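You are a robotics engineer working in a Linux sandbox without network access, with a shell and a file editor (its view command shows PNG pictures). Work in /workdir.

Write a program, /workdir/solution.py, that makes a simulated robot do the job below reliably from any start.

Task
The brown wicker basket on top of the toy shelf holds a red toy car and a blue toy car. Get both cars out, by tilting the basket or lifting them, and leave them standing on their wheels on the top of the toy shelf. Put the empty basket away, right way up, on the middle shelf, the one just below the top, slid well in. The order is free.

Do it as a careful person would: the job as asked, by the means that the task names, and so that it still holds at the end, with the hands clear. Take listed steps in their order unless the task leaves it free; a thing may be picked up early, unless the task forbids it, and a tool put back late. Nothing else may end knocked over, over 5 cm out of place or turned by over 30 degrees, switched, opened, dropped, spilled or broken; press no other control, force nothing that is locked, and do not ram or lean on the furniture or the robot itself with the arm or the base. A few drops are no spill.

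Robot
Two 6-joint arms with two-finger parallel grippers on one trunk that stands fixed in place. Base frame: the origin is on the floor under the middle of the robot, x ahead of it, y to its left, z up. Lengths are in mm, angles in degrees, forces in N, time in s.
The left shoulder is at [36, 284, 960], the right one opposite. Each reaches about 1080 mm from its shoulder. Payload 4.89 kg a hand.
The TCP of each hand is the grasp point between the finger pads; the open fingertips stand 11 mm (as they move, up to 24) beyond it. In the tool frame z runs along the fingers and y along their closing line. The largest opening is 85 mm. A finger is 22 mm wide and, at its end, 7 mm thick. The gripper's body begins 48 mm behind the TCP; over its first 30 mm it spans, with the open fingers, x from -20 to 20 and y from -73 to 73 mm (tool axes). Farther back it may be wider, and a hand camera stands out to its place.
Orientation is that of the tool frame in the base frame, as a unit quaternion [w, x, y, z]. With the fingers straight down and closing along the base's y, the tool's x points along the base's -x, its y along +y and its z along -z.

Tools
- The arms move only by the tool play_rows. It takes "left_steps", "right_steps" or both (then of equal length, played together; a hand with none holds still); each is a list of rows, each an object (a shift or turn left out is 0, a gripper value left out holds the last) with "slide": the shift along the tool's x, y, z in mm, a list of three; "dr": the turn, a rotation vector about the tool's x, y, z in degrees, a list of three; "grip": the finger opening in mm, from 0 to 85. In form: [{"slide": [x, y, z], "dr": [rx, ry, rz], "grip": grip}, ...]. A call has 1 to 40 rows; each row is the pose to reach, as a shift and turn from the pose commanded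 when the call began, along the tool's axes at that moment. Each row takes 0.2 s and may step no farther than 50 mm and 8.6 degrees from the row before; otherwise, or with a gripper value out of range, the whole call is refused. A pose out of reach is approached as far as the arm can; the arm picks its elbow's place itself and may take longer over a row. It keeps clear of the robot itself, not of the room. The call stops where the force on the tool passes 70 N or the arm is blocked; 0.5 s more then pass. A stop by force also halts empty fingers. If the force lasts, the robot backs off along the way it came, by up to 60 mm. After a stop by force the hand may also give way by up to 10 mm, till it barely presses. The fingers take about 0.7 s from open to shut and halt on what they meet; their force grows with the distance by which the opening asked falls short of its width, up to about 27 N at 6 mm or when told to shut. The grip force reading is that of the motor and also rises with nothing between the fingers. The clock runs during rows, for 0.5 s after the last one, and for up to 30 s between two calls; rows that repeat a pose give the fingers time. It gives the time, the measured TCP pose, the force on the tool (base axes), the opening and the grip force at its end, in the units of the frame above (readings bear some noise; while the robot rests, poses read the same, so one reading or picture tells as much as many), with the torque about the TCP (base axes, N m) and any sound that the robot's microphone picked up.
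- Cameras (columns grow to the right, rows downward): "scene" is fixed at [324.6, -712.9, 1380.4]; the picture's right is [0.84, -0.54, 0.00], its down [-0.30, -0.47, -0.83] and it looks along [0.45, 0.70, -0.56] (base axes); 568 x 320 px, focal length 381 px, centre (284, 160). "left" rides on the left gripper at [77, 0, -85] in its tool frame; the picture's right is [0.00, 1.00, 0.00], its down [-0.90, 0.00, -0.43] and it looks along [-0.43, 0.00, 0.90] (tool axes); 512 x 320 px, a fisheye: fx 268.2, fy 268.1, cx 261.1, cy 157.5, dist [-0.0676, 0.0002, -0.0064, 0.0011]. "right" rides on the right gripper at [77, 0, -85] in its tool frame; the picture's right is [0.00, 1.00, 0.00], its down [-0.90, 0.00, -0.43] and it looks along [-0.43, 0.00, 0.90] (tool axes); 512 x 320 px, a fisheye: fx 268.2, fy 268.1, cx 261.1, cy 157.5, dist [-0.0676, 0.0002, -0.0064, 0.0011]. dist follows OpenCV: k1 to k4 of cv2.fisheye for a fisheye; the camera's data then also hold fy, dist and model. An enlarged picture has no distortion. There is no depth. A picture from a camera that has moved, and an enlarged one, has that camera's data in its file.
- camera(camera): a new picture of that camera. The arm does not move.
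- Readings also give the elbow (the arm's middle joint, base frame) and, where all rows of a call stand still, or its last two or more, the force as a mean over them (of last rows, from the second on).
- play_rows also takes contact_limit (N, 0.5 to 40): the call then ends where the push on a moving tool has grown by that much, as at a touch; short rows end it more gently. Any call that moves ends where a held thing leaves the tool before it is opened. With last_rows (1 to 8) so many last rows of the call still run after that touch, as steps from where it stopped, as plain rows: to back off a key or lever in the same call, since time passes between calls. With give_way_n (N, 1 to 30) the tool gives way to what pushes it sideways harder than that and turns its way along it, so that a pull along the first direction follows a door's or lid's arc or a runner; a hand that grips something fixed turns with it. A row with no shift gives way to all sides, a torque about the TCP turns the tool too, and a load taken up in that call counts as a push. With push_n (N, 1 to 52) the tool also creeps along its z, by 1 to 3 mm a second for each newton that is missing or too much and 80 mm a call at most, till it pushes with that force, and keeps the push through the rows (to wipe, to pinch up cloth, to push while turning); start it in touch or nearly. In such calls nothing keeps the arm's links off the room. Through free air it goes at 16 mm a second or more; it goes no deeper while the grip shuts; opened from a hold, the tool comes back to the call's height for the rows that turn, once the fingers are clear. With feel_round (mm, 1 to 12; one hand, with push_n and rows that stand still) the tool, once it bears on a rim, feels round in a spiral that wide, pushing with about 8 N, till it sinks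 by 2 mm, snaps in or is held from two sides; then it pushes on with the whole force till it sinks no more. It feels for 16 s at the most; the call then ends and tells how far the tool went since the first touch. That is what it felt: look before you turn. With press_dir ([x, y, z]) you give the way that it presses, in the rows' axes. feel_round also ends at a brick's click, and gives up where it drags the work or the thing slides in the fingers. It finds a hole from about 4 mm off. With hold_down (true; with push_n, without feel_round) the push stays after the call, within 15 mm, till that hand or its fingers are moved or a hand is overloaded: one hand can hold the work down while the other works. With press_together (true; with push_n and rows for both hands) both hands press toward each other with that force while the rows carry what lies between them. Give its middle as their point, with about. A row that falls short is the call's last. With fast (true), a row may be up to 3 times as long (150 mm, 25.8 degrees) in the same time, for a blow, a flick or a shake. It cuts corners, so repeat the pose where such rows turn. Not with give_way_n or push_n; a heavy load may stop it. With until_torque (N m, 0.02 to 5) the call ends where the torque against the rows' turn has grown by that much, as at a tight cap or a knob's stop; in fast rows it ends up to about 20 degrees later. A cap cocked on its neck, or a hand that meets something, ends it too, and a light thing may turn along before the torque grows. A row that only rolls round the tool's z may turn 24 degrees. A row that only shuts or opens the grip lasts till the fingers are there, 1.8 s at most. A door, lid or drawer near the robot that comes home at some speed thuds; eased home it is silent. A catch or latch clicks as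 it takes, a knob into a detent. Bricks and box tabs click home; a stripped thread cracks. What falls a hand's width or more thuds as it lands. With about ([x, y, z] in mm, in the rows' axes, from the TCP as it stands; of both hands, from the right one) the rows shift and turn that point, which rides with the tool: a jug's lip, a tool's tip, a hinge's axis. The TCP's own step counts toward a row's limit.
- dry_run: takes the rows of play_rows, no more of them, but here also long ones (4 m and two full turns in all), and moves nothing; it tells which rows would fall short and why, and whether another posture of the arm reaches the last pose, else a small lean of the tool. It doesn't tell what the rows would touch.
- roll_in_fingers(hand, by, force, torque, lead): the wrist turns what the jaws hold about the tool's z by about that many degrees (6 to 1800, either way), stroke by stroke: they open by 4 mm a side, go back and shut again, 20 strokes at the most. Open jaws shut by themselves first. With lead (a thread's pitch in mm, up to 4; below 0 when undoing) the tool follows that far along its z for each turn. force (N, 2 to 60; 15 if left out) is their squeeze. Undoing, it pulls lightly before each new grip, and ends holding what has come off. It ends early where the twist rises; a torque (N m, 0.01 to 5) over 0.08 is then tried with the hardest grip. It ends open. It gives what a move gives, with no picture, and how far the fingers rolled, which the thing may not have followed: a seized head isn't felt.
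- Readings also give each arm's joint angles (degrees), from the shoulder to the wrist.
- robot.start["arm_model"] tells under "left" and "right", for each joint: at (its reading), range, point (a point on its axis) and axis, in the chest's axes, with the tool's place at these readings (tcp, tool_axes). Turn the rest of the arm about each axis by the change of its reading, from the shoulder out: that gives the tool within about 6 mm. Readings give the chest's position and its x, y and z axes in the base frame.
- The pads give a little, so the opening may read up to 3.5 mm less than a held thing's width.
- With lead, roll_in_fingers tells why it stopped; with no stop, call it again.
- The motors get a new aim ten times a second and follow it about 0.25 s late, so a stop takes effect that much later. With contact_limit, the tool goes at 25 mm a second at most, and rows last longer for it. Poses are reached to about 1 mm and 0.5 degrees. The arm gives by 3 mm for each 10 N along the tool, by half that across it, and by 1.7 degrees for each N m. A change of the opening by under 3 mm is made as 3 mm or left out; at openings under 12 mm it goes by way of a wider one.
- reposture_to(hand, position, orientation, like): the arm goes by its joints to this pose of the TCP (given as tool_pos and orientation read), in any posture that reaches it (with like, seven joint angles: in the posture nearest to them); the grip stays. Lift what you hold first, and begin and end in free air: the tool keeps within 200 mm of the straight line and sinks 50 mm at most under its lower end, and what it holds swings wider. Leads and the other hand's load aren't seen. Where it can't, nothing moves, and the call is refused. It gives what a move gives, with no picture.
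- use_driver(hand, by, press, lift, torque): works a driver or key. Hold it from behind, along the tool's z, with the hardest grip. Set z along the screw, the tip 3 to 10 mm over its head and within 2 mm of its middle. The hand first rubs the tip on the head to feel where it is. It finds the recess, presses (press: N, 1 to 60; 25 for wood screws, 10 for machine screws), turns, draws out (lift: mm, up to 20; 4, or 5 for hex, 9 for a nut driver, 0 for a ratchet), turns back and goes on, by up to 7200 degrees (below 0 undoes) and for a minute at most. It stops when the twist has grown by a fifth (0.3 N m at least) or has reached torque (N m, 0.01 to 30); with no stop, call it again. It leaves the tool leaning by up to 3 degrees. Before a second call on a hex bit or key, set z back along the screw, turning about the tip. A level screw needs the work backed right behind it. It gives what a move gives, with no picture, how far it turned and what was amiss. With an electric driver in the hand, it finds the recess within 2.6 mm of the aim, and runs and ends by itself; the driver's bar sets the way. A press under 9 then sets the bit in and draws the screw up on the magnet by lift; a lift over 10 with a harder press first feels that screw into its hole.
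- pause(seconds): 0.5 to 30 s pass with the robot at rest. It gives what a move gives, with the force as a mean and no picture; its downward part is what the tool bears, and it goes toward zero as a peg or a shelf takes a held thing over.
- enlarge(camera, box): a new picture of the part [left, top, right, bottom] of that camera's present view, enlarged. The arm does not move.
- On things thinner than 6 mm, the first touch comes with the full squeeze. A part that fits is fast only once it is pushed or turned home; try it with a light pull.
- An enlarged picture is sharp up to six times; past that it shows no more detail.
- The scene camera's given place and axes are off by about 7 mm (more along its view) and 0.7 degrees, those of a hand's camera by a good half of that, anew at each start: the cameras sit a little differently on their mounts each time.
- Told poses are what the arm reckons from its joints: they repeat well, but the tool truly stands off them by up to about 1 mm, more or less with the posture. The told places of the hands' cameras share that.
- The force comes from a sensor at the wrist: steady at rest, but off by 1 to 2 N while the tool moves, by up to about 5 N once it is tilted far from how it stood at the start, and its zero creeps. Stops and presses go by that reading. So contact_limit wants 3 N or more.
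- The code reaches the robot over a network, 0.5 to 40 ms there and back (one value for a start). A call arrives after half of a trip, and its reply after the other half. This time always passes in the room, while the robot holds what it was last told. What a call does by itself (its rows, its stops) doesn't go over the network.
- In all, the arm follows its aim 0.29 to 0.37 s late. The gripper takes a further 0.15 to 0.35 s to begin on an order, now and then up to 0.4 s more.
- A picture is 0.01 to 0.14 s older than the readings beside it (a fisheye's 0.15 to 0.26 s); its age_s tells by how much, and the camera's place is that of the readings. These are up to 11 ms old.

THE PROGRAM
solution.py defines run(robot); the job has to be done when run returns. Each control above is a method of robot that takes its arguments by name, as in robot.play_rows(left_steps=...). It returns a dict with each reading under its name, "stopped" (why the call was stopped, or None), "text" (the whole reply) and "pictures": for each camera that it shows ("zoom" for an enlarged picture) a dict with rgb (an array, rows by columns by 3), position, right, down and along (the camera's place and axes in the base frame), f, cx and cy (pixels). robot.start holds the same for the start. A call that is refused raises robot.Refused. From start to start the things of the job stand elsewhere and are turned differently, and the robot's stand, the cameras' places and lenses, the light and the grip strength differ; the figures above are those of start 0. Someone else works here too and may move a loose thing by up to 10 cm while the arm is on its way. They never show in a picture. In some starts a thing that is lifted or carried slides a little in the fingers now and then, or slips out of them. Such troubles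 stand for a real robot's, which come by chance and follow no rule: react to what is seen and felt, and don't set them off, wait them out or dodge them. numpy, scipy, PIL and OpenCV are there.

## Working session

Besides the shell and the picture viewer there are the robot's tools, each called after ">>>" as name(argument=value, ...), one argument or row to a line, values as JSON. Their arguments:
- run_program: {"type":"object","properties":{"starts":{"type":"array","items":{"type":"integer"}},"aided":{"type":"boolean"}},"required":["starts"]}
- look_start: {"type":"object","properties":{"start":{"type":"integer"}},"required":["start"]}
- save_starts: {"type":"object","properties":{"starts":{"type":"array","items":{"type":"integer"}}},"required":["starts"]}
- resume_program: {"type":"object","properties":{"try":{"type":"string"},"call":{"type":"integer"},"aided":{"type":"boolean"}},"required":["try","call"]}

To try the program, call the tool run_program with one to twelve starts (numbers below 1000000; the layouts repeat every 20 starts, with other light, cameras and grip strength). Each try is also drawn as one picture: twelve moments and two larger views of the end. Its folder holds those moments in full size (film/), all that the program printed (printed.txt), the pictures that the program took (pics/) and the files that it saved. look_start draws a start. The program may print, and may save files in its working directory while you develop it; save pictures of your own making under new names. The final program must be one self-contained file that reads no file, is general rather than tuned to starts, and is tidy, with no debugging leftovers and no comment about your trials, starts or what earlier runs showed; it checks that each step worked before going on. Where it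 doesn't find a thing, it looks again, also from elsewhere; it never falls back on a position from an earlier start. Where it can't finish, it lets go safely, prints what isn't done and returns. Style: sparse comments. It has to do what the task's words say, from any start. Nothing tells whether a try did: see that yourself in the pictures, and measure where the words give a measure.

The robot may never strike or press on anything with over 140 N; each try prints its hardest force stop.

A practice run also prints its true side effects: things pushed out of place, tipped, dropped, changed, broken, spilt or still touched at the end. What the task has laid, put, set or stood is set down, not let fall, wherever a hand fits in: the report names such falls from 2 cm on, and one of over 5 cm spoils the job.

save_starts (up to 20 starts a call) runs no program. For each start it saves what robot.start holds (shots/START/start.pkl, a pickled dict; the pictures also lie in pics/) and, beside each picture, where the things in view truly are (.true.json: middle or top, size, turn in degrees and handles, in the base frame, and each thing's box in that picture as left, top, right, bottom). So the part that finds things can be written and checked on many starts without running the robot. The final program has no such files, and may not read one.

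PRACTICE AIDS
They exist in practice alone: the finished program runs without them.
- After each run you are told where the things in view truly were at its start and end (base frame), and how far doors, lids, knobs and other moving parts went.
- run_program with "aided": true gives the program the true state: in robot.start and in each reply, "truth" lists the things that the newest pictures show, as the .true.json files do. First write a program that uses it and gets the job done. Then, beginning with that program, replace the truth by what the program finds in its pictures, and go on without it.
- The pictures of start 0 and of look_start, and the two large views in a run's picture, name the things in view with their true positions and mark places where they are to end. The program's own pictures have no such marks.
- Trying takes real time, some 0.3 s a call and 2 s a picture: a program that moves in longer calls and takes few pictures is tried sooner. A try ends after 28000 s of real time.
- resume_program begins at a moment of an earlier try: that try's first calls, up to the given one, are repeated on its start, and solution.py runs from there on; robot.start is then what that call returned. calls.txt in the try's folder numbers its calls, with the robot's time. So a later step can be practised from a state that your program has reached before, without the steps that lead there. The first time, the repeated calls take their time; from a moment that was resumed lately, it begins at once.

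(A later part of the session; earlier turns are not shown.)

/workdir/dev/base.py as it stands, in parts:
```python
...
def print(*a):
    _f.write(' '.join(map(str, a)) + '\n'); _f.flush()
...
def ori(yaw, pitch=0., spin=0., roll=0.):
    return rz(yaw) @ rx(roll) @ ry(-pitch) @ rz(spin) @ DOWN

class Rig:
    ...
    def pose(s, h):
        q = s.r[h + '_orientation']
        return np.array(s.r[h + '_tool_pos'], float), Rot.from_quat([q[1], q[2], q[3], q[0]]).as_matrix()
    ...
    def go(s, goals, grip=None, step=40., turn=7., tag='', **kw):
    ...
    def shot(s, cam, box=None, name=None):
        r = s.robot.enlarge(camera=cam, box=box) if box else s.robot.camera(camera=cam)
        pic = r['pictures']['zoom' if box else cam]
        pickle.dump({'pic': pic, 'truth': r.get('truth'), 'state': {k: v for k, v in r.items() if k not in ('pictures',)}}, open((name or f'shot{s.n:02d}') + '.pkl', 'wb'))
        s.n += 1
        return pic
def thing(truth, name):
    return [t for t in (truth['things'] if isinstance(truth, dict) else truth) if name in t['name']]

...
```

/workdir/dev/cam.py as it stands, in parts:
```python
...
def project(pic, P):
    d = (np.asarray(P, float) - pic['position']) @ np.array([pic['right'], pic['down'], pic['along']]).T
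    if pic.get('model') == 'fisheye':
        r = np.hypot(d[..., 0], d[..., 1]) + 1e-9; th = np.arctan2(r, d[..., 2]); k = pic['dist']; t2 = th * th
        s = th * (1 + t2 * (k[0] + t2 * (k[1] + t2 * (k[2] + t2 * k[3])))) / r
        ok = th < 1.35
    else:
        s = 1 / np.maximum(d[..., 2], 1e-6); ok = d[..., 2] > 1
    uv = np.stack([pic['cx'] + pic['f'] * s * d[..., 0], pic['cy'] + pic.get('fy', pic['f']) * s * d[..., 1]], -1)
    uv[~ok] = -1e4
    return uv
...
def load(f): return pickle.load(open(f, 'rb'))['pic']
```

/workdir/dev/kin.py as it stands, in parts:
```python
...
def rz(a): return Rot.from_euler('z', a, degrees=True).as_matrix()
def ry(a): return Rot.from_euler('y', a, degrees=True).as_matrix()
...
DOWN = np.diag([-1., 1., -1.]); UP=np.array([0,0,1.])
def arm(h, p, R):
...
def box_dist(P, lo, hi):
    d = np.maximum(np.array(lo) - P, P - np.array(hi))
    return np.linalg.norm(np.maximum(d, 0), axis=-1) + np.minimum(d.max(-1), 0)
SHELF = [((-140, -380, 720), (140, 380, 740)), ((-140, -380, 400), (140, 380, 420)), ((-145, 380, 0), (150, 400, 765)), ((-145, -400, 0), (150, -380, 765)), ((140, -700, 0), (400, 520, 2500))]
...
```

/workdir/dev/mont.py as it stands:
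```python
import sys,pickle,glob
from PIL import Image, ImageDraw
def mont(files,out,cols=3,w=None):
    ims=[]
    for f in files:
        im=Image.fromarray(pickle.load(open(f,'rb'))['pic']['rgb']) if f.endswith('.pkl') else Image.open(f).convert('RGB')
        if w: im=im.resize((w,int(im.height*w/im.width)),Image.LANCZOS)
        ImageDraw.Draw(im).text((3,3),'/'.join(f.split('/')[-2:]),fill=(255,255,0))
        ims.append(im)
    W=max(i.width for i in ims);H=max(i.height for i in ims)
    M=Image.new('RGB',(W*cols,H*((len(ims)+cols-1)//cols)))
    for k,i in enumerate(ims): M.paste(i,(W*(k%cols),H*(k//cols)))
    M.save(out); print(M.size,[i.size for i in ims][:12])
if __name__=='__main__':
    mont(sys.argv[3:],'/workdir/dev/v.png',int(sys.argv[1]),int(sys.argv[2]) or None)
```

```bash
cd /workdir; for d in runs/009_*; do echo == $d; grep -E '#|stopped' $d/log.txt | grep -v '^touch' | sed 's/(.*)//' | cut -c1-170; done; tail -n 22 runs/009_start11/log.txt | grep -v '#' | cut -c1-130
```

```text
== runs/009_start11
   #  [0. 0. 0.] 0 45.0
   #  [-0.  0.  0.] 0 45.0
   #  [ 0.  0. -3.] 1 45.0
   #  [-1. -0. -2.] 1 45.0
   #  [ 0. -0. -2.] 1 45.0
   #  [-3.  1. -2.] 1 46.0
up l 24.6 [703 -30 518] e [ -3.  -4. -44.] 0.1 F [0.6 0.5 1.3] T [-0.07  0.17 -0.05] o 30.1 0.0 stopped in row 3 : the arm was blocked; the commanded pose 
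up r 24.6 [ 780 -196  507] e [ -0.   0. -43.] 0.3 F [ 0.9 -1.1  0.4] T [0.11 0.1  0.  ] o 30.1 0.0 stopped in row 3 : the arm was blocked; the commanded pose 
== runs/009_start27
   #  [ 0.  0. -1.] 0 0.0
   #  [ 1.  1. -1.] 0 0.0
   #  [1. 0. 0.] 0 0.0
   #  [ 1.  1. -5.] 2 0.0
   #  [ 1.  1. -5.] 2 0.0
   #  [ 1.  1. -5.] 2 0.0
== runs/009_start6
   #  [ 0.  0. -1.] 1 0.0
   #  [ 0.  0. -1.] 1 0.0
   #  [-1.  0. -3.] 1 0.0
   #  [-1. -1. -3.] 1 0.0
   #  [-1.  0. -3.] 1 0.0
   #  [-1.  1. -6.] 1 0.0
carry l 12.9 [617 -87 842] e [-0.  0.  0.] 0.3 F [1.3 2.1 0.9] T [-0.27  0.53 -0.03] o 6.1 34.1 
carry r 12.9 [ 692 -256  830] e [ 0. -0.  0.] 0.2 F [ 0.8 -0.8 -2.2] T [-0.17  0.12  0.08] o 6.1 34.1 
carry l 14.5 [ 571 -161  842] e [-1.  0.  0.] 0.2 F [1.7 1.2 1.4] T [-0.13  0.41 -0.07] o 6.1 34.3 
carry r 14.5 [ 646 -330  829] e [ 0.  0. -1.] 0.6 F [-0.1  0.3 -3. ] T [-0.37  0.15  0.07] o 6.1 33.6 
carry l 16.9 [ 571 -162  673] e [-0. -0.  1.] 0.1 F [0.1 1.1 1.3] T [-0.08  0.31 -0.12] o 6.1 34.5 
carry r 16.9 [ 646 -331  660] e [ 0. -0. -0.] 0.5 F [ 0.6 -0.3 -2.7] T [-0.38  0.12 -0.02] o 6.1 33.8 
carry l 19.4 [639 -94 528] e [0. 0. 0.] 0.3 F [0.  1.4 1.8] T [-0.14  0.23 -0.13] o 6.1 34.0 
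carry r 19.4 [ 713 -262  514] e [ 0.  1. -1.] 0.6 F [ 0.5 -0.3 -3.4] T [-0.46  0.09 -0.02] o 6.1 34.4 
carry l 21.0 [702 -30 513] e [-3. -3.  1.] 0.5 F [1.  6.3 0.4] T [-0.19  0.15  0.22] o 6.1 34.5 
carry r 21.0 [ 779 -198  500] e [-1. -2. -0.] 0.6 F [-0.2 -5.6 -2.7] T [-0.1   0.31  0.25] o 6.1 34.8 
touch l 22.2 [702 -30 506] e [-4. -3. 29.] 0.7 F [3.3 3.1 1.2] T [-0.14  0.3   0.18] o 6.1 34.4 stopped in row 2 (left hand): the 
touch r 22.2 [ 780 -197  493] e [ 0. -1. 28.] 1.1 F [-2.7 -2.5 -3.7] T [-0.28 -0.02  0.27] o 6.1 34.2 stopped in row 2 (left hand)
open l 23.7 [704 -31 507] e [ 2. -2.  1.] 0.6 F [0.5 1.2 1.3] T [-0.14  0.15 -0.13] o 30.1 0.1 
open r 23.7 [ 780 -196  494] e [0. 1. 1.] 1.1 F [ 0.   0.  -0.1] T [ 0.    0.01 -0.02] o 30.1 0.0 
up l 24.6 [703 -30 518] e [ -3.  -4. -44.] 0.1 F [0.6 0.5 1.3] T [-0.07  0.17 -0.05] o 30.1 0.0 stopped in row 3 (left hand): the 
up r 24.6 [ 780 -196  507] e [ -0.   0. -43.] 0.3 F [ 0.9 -1.1  0.4] T [0.11 0.1  0.  ] o 30.1 0.0 stopped in row 3 (left hand): t
```

```bash
cd /workdir; cat > dev/t6.py <<'E'
import sys; sys.path.insert(0,'dev')
from kin import *
from cam import *
S=rz(45); o=np.array([831,53,0.])
for p in ([706,-27,513],[706,-27,560],[639,-94,528]):
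    C,r,m=arm('left',np.array(p,float),S@ry(-45)@DOWN); Lc=(C-o)@S
    d=np.min([box_dist(Lc,*b)-r for b in SHELF],0); print(d.round(),m, '\n',Lc[[6,12,13,15,18]].round())
E
python3 dev/t6.py; ls runs/009_start11/film;  python3 dev/mont.py 2 800 runs/009_start11/film/1[01]*.png
```

```text
[456. 376. 310. 266. 252. 207. 175. 137. 111.  72.  40.  25.  24.  25.
  63. 111. 157. 147. 149. 131. 117. 110. 110. 148. 169.  94. 131. 131.
 123.  97.  97.] 83.92295362206886 
 [[-236.  383.  982.]
 [-207.  171.  702.]
 [-186.  150.  671.]
 [-285.  136.  671.]
 [-329.   32.  697.]]
[456. 382. 324. 289. 284. 244. 216. 175. 144. 109.  69.  35.  22.   4.
  51. 103. 150. 142. 148. 124. 102.  85.  76. 179. 160.  53. 101. 101.
 100. 121. 121.] 92.69283511202381 
 [[-236.  388. 1026.]
 [-207.  171.  749.]
 [-186.  150.  718.]
 [-285.  136.  718.]
 [-329.   32.  744.]]
[469. 398. 341. 308. 304. 255. 216. 186. 166. 138. 114. 102. 100.  87.
 134. 186. 231. 230. 243. 221. 201. 185. 173. 236. 251. 146. 184. 184.
 181. 157. 157.] 89.29045432122996 
 [[-288.  382. 1001.]
 [-285.  158.  728.]
 [-267.  133.  698.]
 [-367.  132.  698.]
 [-424.   32.  712.]]
00_0s.png
01_0s.png
02_6s.png
03_6s.png
04_13s.png
05_13s.png
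06_19s.png
07_19s.png
08_25s.png
09_25s.png
10_25s.png
11_25s.png
(1600, 500) [(800, 500), (800, 500)]
```

View /workdir/dev/v.png

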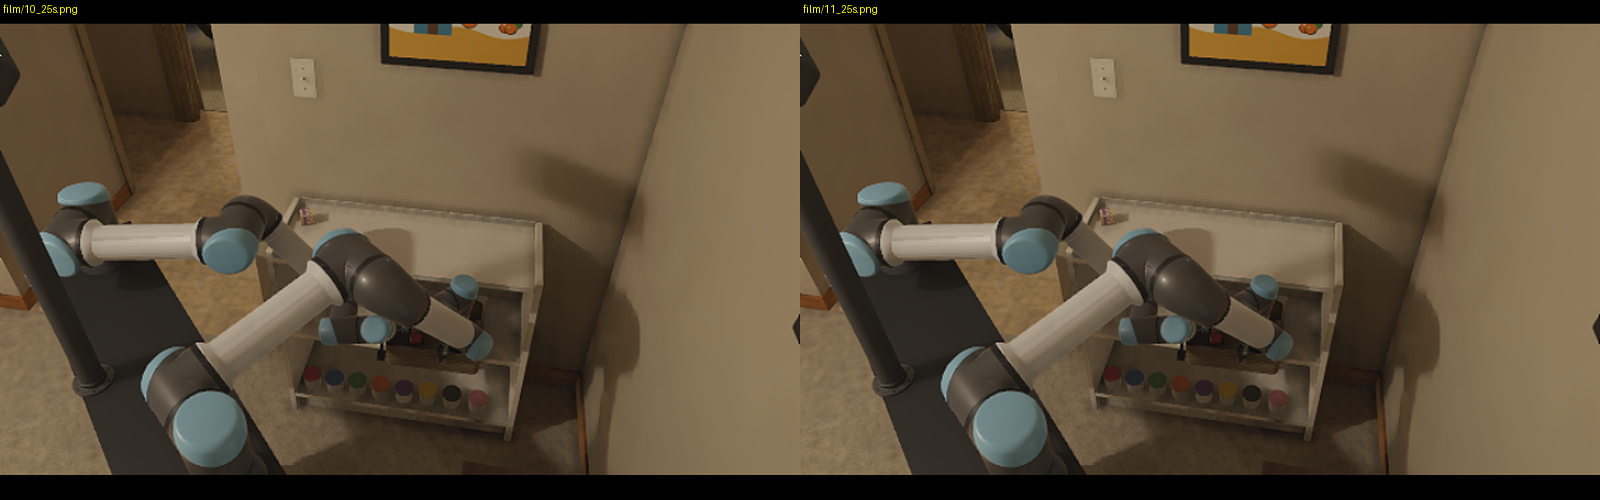

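```bash
cd /workdir; cat > dev/e8.py <<'E'
def run(robot):
    g = Rig(robot)
    sh = thing(robot.start['truth'], 'shelf')[0]
    yaw = sh['yaw'] + 90
    S = rz(yaw); o = np.array(sh['top'], float); o[2] = 0
    W = lambda u, v, z: o + S @ np.array([u, v, z])
    L = lambda p: S.T @ (np.array(p) - o)
    def touch(h, name, a, b, R, via=()):
        for w in via: g.go({h: (W(*w), R)}, grip=0)
        g.go({h: (W(*a), R)}, grip=0)
        g.go({h: (W(*b), R)}, step=3, contact_limit=3)
        print('##', name, L(g.pose(h)[0]).round(1), g.r[h + '_wrist_force'], bool(g.r['stopped']))
        g.go({h: (W(*a), R)})
    R = ori(yaw)
    touch('left', 'top z', (-50, 120, 780), (-50, 120, 750), R)
    touch('left', 'back lip inner u+11', (105, 120, 770), (150, 120, 770), R)
    touch('left', 'side top z', (0, 390, 815), (0, 390, 770), R, [(0, 120, 830)])
    touch('left', 'side inner v+13', (0, 345, 770), (0, 390, 770), R, [(0, 345, 815)])
    touch('left', 'side outer v-13', (0, 440, 770), (0, 390, 770), R, [(0, 345, 820), (0, 440, 820)])
    touch('left', 'side front u+11', (-190, 390, 765), (-130, 390, 765), R, [(0, 440, 830), (-190, 390, 830)])
    touch('left', 'top front u+11', (-185, 150, 748), (-130, 150, 748), R, [(-190, 150, 780)])
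    R = ori(yaw, 30)
    touch('left', 'mid z', (-100, 100, 465), (-100, 100, 430), R, [(-220, 100, 760), (-220, 100, 500)])
    touch('left', 'mid front', (-195, 100, 425), (-140, 100, 425), R, [(-195, 100, 470)])
    R = ori(yaw, 75)
    touch('left', 'back panel', (80, 50, 520), (150, 50, 520), R, [(-120, 50, 520)])
    g.go({'left': (W(-100, 50, 520), R)})
    g.shot('left')
E
cat dev/base.py dev/e8.py > solution.py
```

```text
(no output)
```

>>> run_program(
  starts=[32],
  aided=true,
)

```text
start 32: the program ran to its end; ended at 70 s after 43 calls; force stops 0; side effects: none; picture: runs/010_start32/film.png
truly, at the start (base frame, mm): toy car middle [720.0, -106.0, 766.0], turned -90.0 degrees; toy shelf top shelf top [725.0, 0.0, 740.0], turned -90.0 degrees; toy car middle [720.0, -226.0, 766.0], turned -90.0 degrees; apple basket middle [720.0, -166.0, 785.0], turned 0.0 degrees; letter block middle [806.0, 252.0, 760.0], turned -67.0 degrees
truly, at the end (base frame, mm): toy car middle [720.0, -106.0, 766.0], turned -90.0 degrees; toy shelf top shelf top [725.0, 0.0, 740.0], turned -90.0 degrees; toy car middle [720.0, -226.0, 766.0], turned -90.0 degrees; apple basket middle [720.0, -166.0, 785.0], turned 0.0 degrees; letter block middle [806.0, 252.0, 760.0], turned -67.0 degrees; modeling clay tub middle [632.0, 76.0, 129.0], turned -95.0 degrees; modeling clay tub middle [632.0, -9.0, 129.0], turned -91.0 degrees; modeling clay tub middle [636.0, 161.0, 129.0], turned -84.0 degrees
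```

```bash
cd /workdir; grep -E '##|block|limit' runs/010_*/log.txt | cut -c1-200
```

```text
## top z [-50.3 120.2 764.8] [-0.3, 0.1, 1.0] True
## back lip inner u+11 [104.  120.3 768. ] [-4.7, 0.3, -0.9] True
## side top z [1.000e-01 3.898e+02 7.850e+02] [-1.1, 0.3, 0.7] True
## side inner v+13 [-1.000e-01  3.674e+02  7.695e+02] [-0.2, -0.7, -0.8] True
## side outer v-13 [-2.000e-01  4.125e+02  7.705e+02] [-0.6, 1.2, -0.3] True
## side front u+11 [-155.4  389.7  765.3] [-1.5, -0.1, -0.5] True
## top front u+11 [-152.4  150.3  747.8] [-1.4, -0.1, -0.3] True
## mid z [-99.9  99.6 447. ] [-0.1, -0.1, -0.5] True
## mid front [-162.7   99.8  424.7] [-0.1, -0.3, -1.4] True
 l 61.9 [770  50 533] e [-35.   0.  13.] 0.0 F [ 1.2 -0.8 -2.8] T [-0.05 -0.37  0.02] o 0.0 30.1 stopped in row 5 (left hand): the arm was blocked; the commanded pose 
## back panel [115.7  49.7 523.1] [1.5, -0.7, -2.1] True
 l 69.6 [795  51 522] e [170.   1.   2.] 0.0 F [ 1.4 -0.6 -1.7] T [-0.07 -0.2   0.  ] o 0.0 30.2 stopped in row 2 (left hand): the arm was blocked; the commanded pose 
```

```bash
cd /workdir; tail -n 9 runs/010_*/log.txt | cut -c1-150; cat > dev/t6.py <<'E'
import sys; sys.path.insert(0,'dev')
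from kin import *
S=rz(0); o=np.array([725,0,0.])
for p in ([770,50,533],[795,51,522],[841,50,523]):
    C,r,m=arm('left',np.array(p,float),S@ry(-75)@DOWN); Lc=(C-o)@S
    d=np.min([box_dist(Lc,*b)-r for b in SHELF],0); print(d.round(),m, '\n',Lc[[6,12,13,15,18]].round().tolist())
E
python3 dev/t6.py
```

```text
 l 56.5 [562 100 425] e [-23.  -0.  -0.] 0.1 F [-0.1 -0.3 -1.4] T [ 0.   -0.02 -0.03] o 0.0 29.4 stopped in row 14 (left hand): the force on the tool 
## mid front [-162.7   99.8  424.7] [-0.1, -0.3, -1.4] True
 l 57.4 [530 100 425] e [-0.  0. -0.] 0.0 F [ 0.2 -0.6 -0.7] T [ 0.05 -0.01 -0.02] o 0.0 30.6 
 l 59.4 [604  50 520] e [-1.  0.  0.] 0.1 F [ 0.7 -0.5 -2.2] T [-0.06 -0.29 -0.03] o 0.0 30.1 
 l 61.9 [770  50 533] e [-35.   0.  13.] 0.0 F [ 1.2 -0.8 -2.8] T [-0.05 -0.37  0.02] o 0.0 30.1 stopped in row 5 (left hand): the arm was blocked; th
 l 67.7 [841  50 523] e [-34.  -0.   3.] 0.2 F [ 1.5 -0.7 -2.1] T [-0.07 -0.26  0.02] o 0.0 29.9 stopped in row 26 (left hand): the force on the tool 
## back panel [115.7  49.7 523.1] [1.5, -0.7, -2.1] True
 l 68.7 [806  50 523] e [1. 0. 3.] 0.3 F [ 2.  -1.1 -2.3] T [-0.05 -0.27  0.06] o 0.0 30.5 
 l 69.6 [795  51 522] e [170.   1.   2.] 0.0 F [ 1.4 -0.6 -1.7] T [-0.07 -0.2   0.  ] o 0.0 30.2 stopped in row 2 (left hand): the arm was blocked; th
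[558. 469. 373. 278. 184. 159. 137.  91.  62.  50.  70. 110.  76.  39.
  44.  55.  59.  92.  96.  92.  96. 105. 104.  39.  77.  98. 109. 109.
 105. 101. 101.] 19.584909423866748 
 [[-293.0, 239.0, 864.0], [-174.0, 183.0, 536.0], [-153.0, 193.0, 500.0], [-195.0, 103.0, 500.0], [-206.0, 50.0, 600.0]]
[556. 466. 368. 270. 173. 148. 125.  82.  55.  49.  75.  97.  60.  27.
  27.  33.  33.  72.  96.  99. 107. 102.  93.  28.  66. 109.  98.  98.
  94.  79.  79.] 7.005420361954521 
 [[-295.0, 248.0, 841.0], [-154.0, 185.0, 524.0], [-131.0, 195.0, 489.0], [-171.0, 104.0, 489.0], [-181.0, 51.0, 589.0]]
[553. 461. 362. 262. 163. 138. 115.  73.  44.  44.  75.  89.  57.  28.
  28.  28.  11.  66.  89.  97. 106. 103.  94.  29.  67.  86.  70.  70.
  62.  33.  33.] -8.290267419678003 
 [[-298.0, 262.0, 814.0], [-116.0, 186.0, 522.0], [-88.0, 195.0, 490.0], [-126.0, 102.0, 490.0], [-135.0, 50.0, 590.0]]
```

>>> save_starts(
  starts=[20,21,22,23,24,25,26,27,28,29,30,31,32,33,34,35,36,37,38,39],
)

```text
shots/20: start.pkl, pics/000_scene.true.json, pics/000_right.true.json, pics/000_left.true.json
shots/21: start.pkl, pics/000_scene.true.json, pics/000_right.true.json, pics/000_left.true.json
shots/22: start.pkl, pics/000_scene.true.json, pics/000_right.true.json, pics/000_left.true.json
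shots/23: start.pkl, pics/000_scene.true.json, pics/000_right.true.json, pics/000_left.true.json
shots/24: start.pkl, pics/000_scene.true.json, pics/000_right.true.json, pics/000_left.true.json
shots/25: start.pkl, pics/000_scene.true.json, pics/000_right.true.json, pics/000_left.true.json
shots/26: start.pkl, pics/000_scene.true.json, pics/000_right.true.json, pics/000_left.true.json
shots/27: start.pkl, pics/000_scene.true.json, pics/000_right.true.json, pics/000_left.true.json
shots/28: start.pkl, pics/000_scene.true.json, pics/000_right.true.json, pics/000_left.true.json
shots/29: start.pkl, pics/000_scene.true.json, pics/000_right.true.json, pics/000_left.true.json
shots/30: start.pkl, pics/000_scene.true.json, pics/000_right.true.json, pics/000_left.true.json
shots/31: start.pkl, pics/000_scene.true.json, pics/000_right.true.json, pics/000_left.true.json
shots/32: start.pkl, pics/000_scene.true.json, pics/000_right.true.json, pics/000_left.true.json
shots/33: start.pkl, pics/000_scene.true.json, pics/000_right.true.json, pics/000_left.true.json
shots/34: start.pkl, pics/000_scene.true.json, pics/000_right.true.json, pics/000_left.true.json
shots/35: start.pkl, pics/000_scene.true.json, pics/000_right.true.json, pics/000_left.true.json
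shots/36: start.pkl, pics/000_scene.true.json, pics/000_right.true.json, pics/000_left.true.json
shots/37: start.pkl, pics/000_scene.true.json, pics/000_right.true.json, pics/000_left.true.json
shots/38: start.pkl, pics/000_scene.true.json, pics/000_right.true.json, pics/000_left.true.json
shots/39: start.pkl, pics/000_scene.true.json, pics/000_right.true.json, pics/000_left.true.json
```

```bash
mkdir -p /workdir/src; cd /workdir; cat > src/a_head.py <<'E'
"""Lift two toy cars out of a basket, stand them on the shelf's top, put the basket on the middle shelf.

Lengths are in mm, angles in degrees. A flat pose is (x, y, yaw). The shelf's own frame has x toward
the wall, y to the left and z up from the floor; the basket's has x along its short side.
"""
import itertools

import cv2
import numpy as np
from scipy.optimize import least_squares
from scipy.spatial.transform import Rotation

HANDS = ('left', 'right')
UP = np.array([0., 0., 1.])
DOWN = np.diag([-1., 1., -1.])

TOP, MIDDLE = 740., 420.
DEEP, WIDE = 140., 380.
SHELF = [((-DEEP, -WIDE, TOP - 20), (DEEP, WIDE, TOP)), ((-DEEP, -WIDE, MIDDLE - 20), (DEEP, WIDE, MIDDLE)),
         ((-145, WIDE, 0), (148, 400, 760)), ((-145, -400, 0), (148, -WIDE, 760)),
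         ((DEEP, -WIDE, 0), (148, WIDE, 760))]
WALLS = [((148, -900, 0), (600, 560, 2500)), ((-1500, -900, 0), (600, -650, 2500))]
STAND = [((-110, -560, 730), (180, 560, 797)), ((-80, -80, 0), (80, 80, 760))]

BX, BY, BZ, WICKER = 120., 145., 90., 6.
BASKET = [((-BX, -BY, 0), (-BX + WICKER, BY, BZ)), ((BX - WICKER, -BY, 0), (BX, BY, BZ)),
          ((-BX, -BY, 0), (BX, -BY + WICKER, BZ)), ((-BX, BY - WICKER, 0), (BX, BY, BZ)),
          ((-BX, -BY, 0), (BX, BY, WICKER))]


class Trouble(Exception):
    """The job cannot go on."""


def turn(axis, angle):
    c, s = np.cos(np.radians(angle)), np.sin(np.radians(angle))
    i, j = {'x': (1, 2), 'y': (2, 0), 'z': (0, 1)}[axis]
    m = np.eye(3)
    m[i, i], m[j, j], m[i, j], m[j, i] = c, c, -s, s
    return m


def wrap(angle, period=360.):
    return (angle + period / 2) % period - period / 2


def angle_between(a, b):
    return np.degrees(Rotation.from_matrix(a.T @ b).magnitude())


class Frame:
    def __init__(self, origin, axes):
        self.origin, self.axes = np.array(origin, float), axes

    @staticmethod
    def flat(pose, z=0.):
        return Frame([pose[0], pose[1], z], turn('z', pose[2]))

    @property
    def yaw(self):
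        return np.degrees(np.arctan2(self.axes[1, 0], self.axes[0, 0]))

    def out(self, points):
        return np.asarray(points, float) @ self.axes.T + self.origin

    def into(self, points):
        return (np.asarray(points, float) - self.origin) @ self.axes

    def __matmul__(self, other):
        return Frame(self.out(other.origin), self.axes @ other.axes)

    def inverse(self):
        return Frame(-self.origin @ self.axes, self.axes.T)

    def moved(self, shift):
        return Frame(self.origin + shift, self.axes)


def box_distance(points, boxes):
    lo, hi = np.array(boxes, float).transpose(1, 0, 2)
    d = np.maximum(lo - points[..., None, :], points[..., None, :] - hi)
    return (np.linalg.norm(np.maximum(d, 0), axis=-1) + np.minimum(d.max(-1), 0)).min(-1)


def corners(lo, hi):
    return np.array(list(itertools.product(*zip(lo, hi))), float)


def hidden(eye, points, boxes):
    """Which points lie behind a box, seen from the eye."""
    lo, hi = np.array(boxes, float).transpose(1, 0, 2)
    ray = (points - eye)[:, None] + 1e-9
    a, b = (lo + .4 - eye) / ray, (hi - .4 - eye) / ray
    near, far = np.minimum(a, b).max(-1), np.maximum(a, b).min(-1)
    return ((near < far) & (near < 1) & (far > 0)).any(-1)


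def finger_tip(opening):
    """How far the fingertips stand beyond the TCP."""
    return np.interp(opening, [0, 20, 40, 60, 85], [24.5, 24, 22, 18.5, 11])


def finger_boxes(opening):
    half, tip = opening / 2, finger_tip(opening)
    parts = [((-11, half, tip - 38), (11, half + 8, tip)), ((-11, half, tip - 38), (11, half + 14, tip - 6)),
             ((-15, half + 1, tip - 56), (15, half + 32, tip - 37)),
             ((-19, max(half - 25, 0), -95), (19, 62 + opening / 7, tip - 55))]
    mirrored = [((a[0], -b[1], a[2]), (b[0], -a[1], b[2])) for a, b in parts]
    return parts + mirrored + [((-20, -42, -100), (20, 42, -48))]
E
cat > src/b_see.py <<'E'


class View:
    """A picture with its camera. `mounts` holds what is known of each camera's mounting error."""

    def __init__(self, name, picture, mounts, tool=None, opening=85.):
        self.name, self.data, self.mounts, self.tool, self.opening = name, picture, mounts, tool, opening
        self.rgb = cv2.GaussianBlur(picture['rgb'].astype(np.float32), (0, 0), .8)
        self.fisheye = picture.get('model') == 'fisheye'
        self.focal = np.array([picture['f'], picture.get('fy', picture['f'])])
        self.centre = np.array([picture['cx'], picture['cy']]) - .5
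        self.told = Frame(picture['position'], np.array([picture[k] for k in ('right', 'down', 'along')], float).T)
        rows, cols = self.rgb.shape[:2]
        self.pixels = np.stack(np.meshgrid(np.arange(cols), np.arange(rows)), -1)
        self.inside = np.zeros((rows, cols), np.uint8)
        self.inside[2:-2, 2:-2] = 1
        if self.fisheye:
            self.inside[np.linalg.norm(self.pixels - self.centre, axis=-1) > 252] = 0
        self.valid = self.inside.copy()
        if tool is not None:
            self.mask(tool, finger_boxes(opening), 4)

    def camera(self, error=None):
        error = self.mounts[self.name] if error is None else error
        return self.told @ Frame(error[:3], Rotation.from_rotvec(error[3:], degrees=True).as_matrix())

    def bend(self, angle):
        k, a2 = self.data['dist'], angle * angle
        return 1 + a2 * (k[0] + a2 * (k[1] + a2 * (k[2] + a2 * k[3])))

    def project(self, points, camera=None):
        d = (camera or self.camera()).into(points)
        r = np.hypot(d[..., 0], d[..., 1]) + 1e-9
        angle = np.minimum(np.arctan2(r, d[..., 2]), 1.45)
        spread = angle * self.bend(angle) if self.fisheye else np.tan(angle)
        return d[..., :2] * (spread / r)[..., None] * self.focal + self.centre

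    def rays(self, pixels):
        xy = (np.asarray(pixels, float) - self.centre) / self.focal
        r = np.linalg.norm(xy, axis=-1) + 1e-9
        angle = r if self.fisheye else np.arctan(r)
        for _ in range(6 * self.fisheye):
            angle = np.minimum(r / self.bend(angle), 1.45)
        return np.concatenate([xy * (np.sin(angle) / r)[..., None], np.cos(angle)[..., None]], -1) @ self.camera().axes.T

    def on_level(self, pixels, z):
        eye, rays = self.camera().origin, self.rays(pixels)
        return eye + rays * ((z - eye[2]) / np.minimum(rays[..., 2:], -.05))

    def mask(self, frame, boxes, grow):
        cover = np.zeros_like(self.valid)
        for box in boxes:
            outline = cv2.convexHull(np.clip(self.project(frame.out(corners(*box))), -3000, 3000).astype(np.int32))
            cv2.fillConvexPoly(cover, outline, 1)
        self.valid[cv2.dilate(cover, np.ones((2 * grow + 1,) * 2, np.uint8)) > 0] = 0

    @staticmethod
    def sample(image, pixels, how=cv2.INTER_LINEAR):
        pixels = np.clip(pixels, -3000, 3000).astype(np.float32)
        return cv2.remap(image, pixels[..., 0], pixels[..., 1], how)


def search_rectangle(views, z, half, signs, yaws, keep, allowed=None):
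    """Flat poses at which the pictures show a level rectangle, best first.

    signs: for its near, far, right and left side, 1 if brighter inside, -1 if darker, 0 for either.
    """
    cell = 5.
    grid = np.stack(np.meshgrid(np.arange(150, 1450, cell), np.arange(-900, 900, cell), [z], indexing='ij'), -1)[:, :, 0]
    slopes = []
    for view in views:
        pixels = view.project(grid)
        seen = cv2.erode(view.sample(view.valid, pixels, cv2.INTER_NEAREST), np.ones((5, 5), np.uint8))
        light = np.log(view.sample(cv2.GaussianBlur(view.rgb[..., 1:].mean(-1), (0, 0), 1.), pixels) + 8)
        gx, gy = np.gradient(cv2.GaussianBlur(light, (0, 0), .8))
        size = np.hypot(gx, gy) + 1e-9
        slopes.append((gx / size, gy / size, seen * size / (size + .03)))
    reach = int(np.hypot(*half) / cell) + 2
    found = []
    for yaw in yaws:
        axes, score = turn('z', yaw)[:2, :2], 0
        for side, sign in enumerate(signs):
            k, way = side // 2, side % 2 * 2 - 1
            outward = axes[:, k] * way
            fit = 0
            for gx, gy, weight in slopes:
                agree = -(gx * outward[0] + gy * outward[1])
                fit = fit + weight * (np.maximum(agree * sign, 0) if sign else .7 * abs(agree)) ** 5
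            line = outward * half[k] + np.arange(-half[1 - k], half[1 - k], cell)[:, None] * axes[:, 1 - k]
            kernel = np.zeros((2 * reach + 1,) * 2, np.float32)
            kernel[tuple((np.round(line / cell).astype(int) + reach).T)] = 1 / len(line)
            fit = cv2.filter2D(cv2.GaussianBlur(fit.astype(np.float32), (0, 0), 1.), -1, kernel, borderType=cv2.BORDER_CONSTANT)
            score = score + np.sqrt(np.maximum(fit, 0) + .02)
        if allowed is not None:
            score = score * allowed(grid)
        peaks = np.argwhere((score == cv2.dilate(score, np.ones((7, 7), np.uint8))) & (score > .8 * score.max()))
        found += [(score[i, j], np.array([grid[i, j, 0], grid[i, j, 1], yaw])) for i, j in peaks]
    best = []
    for _, pose in sorted(found, key=lambda f: -f[0]):
        if all(np.hypot(*(pose - p)[:2]) > 16 or abs(pose[2] - p[2]) > 7 for p in best):
            best.append(pose)
        if len(best) == keep:
            break
    return best


def edge_model(lines, spacing):
    """Points along edges: place, direction, and the way into the darker side (zero if unknown)."""
    out = []
    for a, b, *dark in lines:
        a, b = np.array(a, float), np.array(b, float)
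        n = max(int(np.linalg.norm(b - a) / spacing), 2)
        for t in (np.arange(n) + .5) / n:
            out.append([a + t * (b - a), (b - a) / np.linalg.norm(b - a), dark[0] if dark else (0, 0, 0)])
    return np.array(out, float)


def shelf_edges(frame, eye):
    lines = [((-DEEP, -WIDE, z), (-DEEP, WIDE, z)) for z in (TOP, TOP - 20, MIDDLE, MIDDLE - 20)]
    lines += [((x, -WIDE, 760), (x, WIDE, 760)) for x in (DEEP, 148)]
    for s in (-1, 1):
        lines += [((-140, s * y, 760), (140, s * y, 760)) for y in (WIDE, 400)]
        lines += [((-145, s * y, 300), (-145, s * y, 750)) for y in (WIDE, 400)]
    return edge_model(lines, 20)


def basket_edges(frame, eye):
    """The basket's outline as seen from the eye."""
    eye, lines = frame.into(eye), []
    for k, way in itertools.product((0, 1), (-1, 1)):
        outward, along = np.eye(3)[k] * way, np.eye(3)[1 - k] * ((BX, BY)[1 - k] - 22)
        facing = eye @ outward > (BX, BY)[k]
        middle = outward * (BX, BY)[k] + UP * (0 if facing else BZ)
        lines.append((middle - along, middle + along, -outward if not facing else UP - outward))
    return edge_model(lines, 10)


def finger_edges(opening):
    lines, tip = [], finger_tip(opening)
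    for s in (-1, 1):
        y = s * opening / 2
        lines += [((-8, y, tip), (8, y, tip), (0, s, -1)), ((-11, y, tip - 3), (-11, y, tip - 30), (1, s, 0)),
                  ((11, y + s * 2, tip), (11, y + s * 6, tip), (0, 0, -1))]
    return edge_model(lines, 3)


def match_edges(view, frame, edges, blockers, reach, valid):
    """For the visible edge points: their place in the model, the image edge near them, its normal and its worth."""
    eye = view.camera().origin
    points = frame.out(edges[:, 0])
    pixels = view.project(points)
    ok = view.sample(valid, pixels[None], cv2.INTER_NEAREST)[0] > 0
    for owner, boxes in blockers:
        ok &= ~hidden(owner.into(eye), owner.into(points), boxes)
    along = view.project(frame.out(edges[:, 0] + edges[:, 1])) - pixels
    along /= np.linalg.norm(along, axis=1)[:, None] + 1e-9
    normal = along[:, ::-1] * [-1, 1]
    dark = np.sign(((view.project(frame.out(edges[:, 0] + edges[:, 2])) - pixels) * normal).sum(1))
    edges, pixels, along, normal, dark = edges[ok], pixels[ok], along[ok], normal[ok], dark[ok]
    if not len(edges):
        return edges[:, 0], pixels, normal, np.zeros(0), np.zeros(0)
    steps = np.arange(-reach - 1, reach + 1.01, .5)
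    line = pixels[:, None] + steps[:, None] * normal[:, None]
    profile = np.mean([view.sample(view.rgb, line + t * along[:, None]) for t in (-3, -1, 1, 3)], 0)
    slope = (profile[:, 2:] - profile[:, :-2]) / (profile.mean(1)[:, None] + 10)
    size = np.linalg.norm(slope, axis=-1) * (slope.sum(-1) * dark[:, None] <= 0)
    size *= view.sample(valid, line[:, 1:-1], cv2.INTER_NEAREST)
    before, here, after = size[:, :-2], size[:, 1:-1], size[:, 2:]
    offsets = steps[2:-2]
    worth = (here > before) * (here >= after) * here ** 2 / (here ** 2 + .035 ** 2)
    at = np.arange(len(edges)), (worth * np.sqrt(here) / (1 + (2 * offsets / reach) ** 2)).argmax(1)
    offset = offsets[at[1]] + .25 * (before - after)[at] / np.minimum((before - 2 * here + after)[at], -1e-9) * (worth[at] > 0)
    return edges[:, 0], pixels + offset[:, None] * normal, normal, worth[at], offset


def fit_scene(views, poses, free, basket_z=TOP, reaches=(7, 5, 3, 3), calibrate=False):
    """Refine the poses named in `free` on the pictures' edges, and with `calibrate` the camera mounts too.

    Returns the poses and, for each, the share of its visible edges that the pictures bear out.
    """
    poses, mounts = dict(poses), views[0].mounts
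    cameras = sorted({v.name for v in views}) if calibrate else []
    levels, models = {'shelf': 0., 'basket': basket_z}, {'shelf': shelf_edges, 'basket': basket_edges}
    for reach in reaches + (0,):
        frames = {k: Frame.flat(p, levels[k]) for k, p in poses.items()}
        blockers = [(frames[k], boxes) for k, boxes in (('shelf', SHELF), ('basket', BASKET)) if k in frames]
        matches = [(v, k, match_edges(v, frames[k], models[k](frames[k], v.camera().origin), blockers, reach or 3, v.valid))
                   for v in views for k in free]
        if not reach:
            break
        matches += [(v, 'tool', match_edges(v, v.tool, finger_edges(v.opening), [], 2 * reach, v.inside))
                    for v in views if calibrate and v.tool is not None and v.opening > 55]
        start = np.concatenate([poses[k] for k in free] + [mounts[c] for c in cameras])

        def unpack(x):
            return (dict(zip(free, x[:3 * len(free)].reshape(-1, 3))), dict(zip(cameras, x[3 * len(free):].reshape(-1, 6))))

        def misfit(x):
            now, errors = unpack(x)
            out = [(x - start)[:3 * len(free)] / 40]
            for view, k, (points, targets, normals, worth, _) in matches:
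                frame = view.tool if k == 'tool' else Frame.flat(now[k], levels[k])
                miss = ((view.project(frame.out(points), view.camera(errors.get(view.name))) - targets) * normals).sum(1)
                soft = reach / (2 if k == 'tool' else 4)
                out.append(np.sign(miss) * np.sqrt(worth * np.log1p((miss / soft) ** 2)) * .6)
            out += [e / ([3, 3, 3, .35, .35, .35] * np.array(2 if c == 'scene' else 1)) for c, e in errors.items()]
            return np.concatenate(out)

        now, errors = unpack(start + least_squares(lambda d: misfit(start + d), 0 * start, max_nfev=6).x)
        poses.update(now)
        mounts.update(errors)
    support = {}
    for k in free:
        worth, offset = (np.concatenate([m[i] for _, name, m in matches if name == k]) for i in (3, 4))
        support[k] = (worth * (abs(offset) < 1.8)).sum() / (len(worth) + 15)
    return poses, support
E
cat > dev/lib.py <<'E'
import glob,pickle,json,time
for f in sorted(glob.glob('/workdir/src/[a-y]_*.py')): exec(compile(open(f).read(),f,'exec'))
def toolframe(d,h):
    q=d[h+'_orientation']; return Frame(d[h+'_tool_pos'],Rotation.from_quat([*q[1:],q[0]]).as_matrix())
def start_views(s):
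    d=pickle.load(open(f'/workdir/shots/{s}/start.pkl','rb')); m={c:np.zeros(6) for c in ('left','right','scene')}
    V=[View(c,d['pictures'][c],m,toolframe(d,c) if c!='scene' else None,d.get(c+'_opening',85)) for c in m]
    th={}
    for c in m:
        for t in json.load(open(f'/workdir/shots/{s}/pics/000_{c}.true.json'))['things']:
            if 'shelf' in t['name']: th['shelf']=np.array([*t['top'][:2],t['yaw']+90])
            if 'basket' in t['name']: th['basket']=np.array([*t['centre'][:2],t['yaw']])
            if 'block' in t['name']: th['block']=t['centre']
            if 'car' in t['name']: th.setdefault('cars',{})[tuple(t['centre'])]=t['yaw']
    return V,th
def show(v,poses,k=2,z=TOP,gamma=.7):
    im=(255*(v.data['rgb']/255.)**gamma).astype(np.uint8); im[v.valid==0]=im[v.valid==0]*.75+[30,0,0]
    im=cv2.resize(im,None,fx=k,fy=k,interpolation=cv2.INTER_CUBIC)
    fr={n:Frame.flat(p,z if n=='basket' else 0) for n,p in poses.items()}
    bl=[(fr[n],b) for n,b in (('shelf',SHELF),('basket',BASKET)) if n in fr]
    L=[(fr[n],(shelf_edges if n=='shelf' else basket_edges)(fr[n],v.camera().origin),bl,v.valid) for n in fr]
    if v.tool is not None: L.append((v.tool,finger_edges(v.opening),[],v.inside))
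    for f,e,b,val in L:
        P,T,N,W,O=match_edges(v,f,e,b,3,val)
        for p,w,o in zip(v.project(f.out(P)),W,O):
            cv2.circle(im,tuple(np.round(((p+.5)*k-.5)*16).astype(int).tolist()),16,(0,255,0) if w>.3 and abs(o)<1.8 else (255,0,255),-1,cv2.LINE_AA,4)
    return im
def save(ims,cols,f='/workdir/dev/v.png'):
    H=max(i.shape[0] for i in ims);W=max(i.shape[1] for i in ims)
    M=np.zeros((H*((len(ims)+cols-1)//cols),W*cols,3),np.uint8)
    for k,i in enumerate(ims): M[H*(k//cols):H*(k//cols)+i.shape[0],W*(k%cols):W*(k%cols)+i.shape[1]]=i
    cv2.imwrite(f,M[...,::-1])
np.set_printoptions(precision=1,suppress=True,linewidth=200)
E
cat > dev/t7.py <<'E'
exec(open('dev/lib.py').read())
for s in range(40):
    V,th=start_views(s); t=time.time()
    sh=search_rectangle(V,752,(143,398),(1,0,0,0),np.arange(-75,76,2.5),8)
    b=search_rectangle(V,TOP+BZ,(BX,BY),(0,0,-1,-1),np.arange(-90,90,4),8)
    rk=lambda L,p:next((i for i,q in enumerate(L) if np.hypot(*(q-p)[:2])<20 and abs(q[2]-p[2])<5),None)
    print(s,rk(sh,th['shelf']),sh[0]-th['shelf'],rk(b,th['basket']),b[0]-th['basket'],round(time.time()-t,1))
E
python3 dev/t7.py
```

```text
0 0 [-16.  -8.   0.] 0 [6. 6. 1.] 2.6
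1 0 [ 5. -7.  0.] 0 [ 0. -5.  1.] 2.8
2 0 [  0. -15.   0.] 0 [ 9. -5. -2.] 2.7
3 0 [0. 0. 0.] 0 [10. 11. -2.] 2.9
4 0 [-5.   0.  -2.5] 2 [ 10.   9. -90.] 3.0
5 None [-25.   5.   0.] 0 [-5. -9.  2.] 2.8
6 0 [ -5. -10.   0.] None [ -5.  26. -90.] 2.9
7 0 [-10.   -5.   -2.5] 0 [ 5. -6. -2.] 3.0
8 0 [ -5. -10.   0.] 4 [ 25.  14. -90.] 3.2
9 0 [ 0. -5.  0.] 0 [ 0. -5. -2.] 3.2
10 0 [-10.  -15.   -2.5] 0 [10. -2.  2.] 3.1
11 None [  9. -18.   0.] 1 [-223.  307.  -51.] 3.0
12 0 [-15.  -5.   0.] 0 [  0. -14.   2.] 3.0
13 1 [-50. -10.   5.] 2 [-10.  19. -90.] 2.9
14 0 [  0. -10.   0.] 1 [ 30.  23. -90.] 3.1
15 None [-15.  -15.   -2.5] None [  5.  16. -86.] 3.0
16 0 [-11.  -3.   0.] 6 [-361. -181.    1.] 3.0
17 None [-10. -25.   0.] None [ 25.  15. -90.] 3.1
18 0 [ -6. -13.   0.] 0 [-1.  4. -3.] 3.0
19 0 [-10.  -15.   -2.5] 1 [ 20.  20. -90.] 2.9
20 0 [-16.  -8.   0.] 6 [-34. -54.   1.] 3.3
21 None [ 20. -13.   0.] 0 [15.  5.  1.] 2.8
22 0 [  0. -15.   0.] 0 [ 4.  0. -2.] 2.7
23 None [-50.   -5.   -2.5] 0 [-5. -9. -2.] 2.5
24 0 [ 0. -5.  0.] 0 [ 5. 14.  2.] 2.5
25 1 [  5. -30.   0.] None [ 30.  11. -90.] 3.1
26 None [  0. -25.   0.] 5 [ 25.  11. -90.] 2.8
27 0 [-5.  0.  0.] 4 [-10.  24. -90.] 2.8
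28 None [-15.  -20.   -2.5] 2 [ 25.  19. -86.] 2.9
29 0 [-5.   5.  -2.5] 3 [ 15.  20. -90.] 2.6
30 0 [-10.  -10.   -2.5] 1 [  5. -22.   2.] 2.9
31 0 [ -6. -13.   0.] 2 [-38. -18. -87.] 2.9
32 0 [5. 0. 0.] 4 [ 30.  26. -90.] 2.9
33 6 [-65.   -5.   -2.5] 1 [-45. -11.   2.] 3.0
34 1 [ 10. -20.   0.] 0 [15. -2.  2.] 3.0
35 None [-15.  -20.   -2.5] 0 [-15.  -4.  -2.] 3.0
36 None [ -1. -33.   0.] None [-286. -131.   -3.] 2.9
37 None [-20.    0.   -2.5] 0 [ 5. -5.  2.] 3.1
38 None [ -1. -23.   0.] 2 [-51. -52.  -3.] 2.9
39 0 [  0.  -10.   -2.5] None [ 25.  20. -90.] 2.9
```

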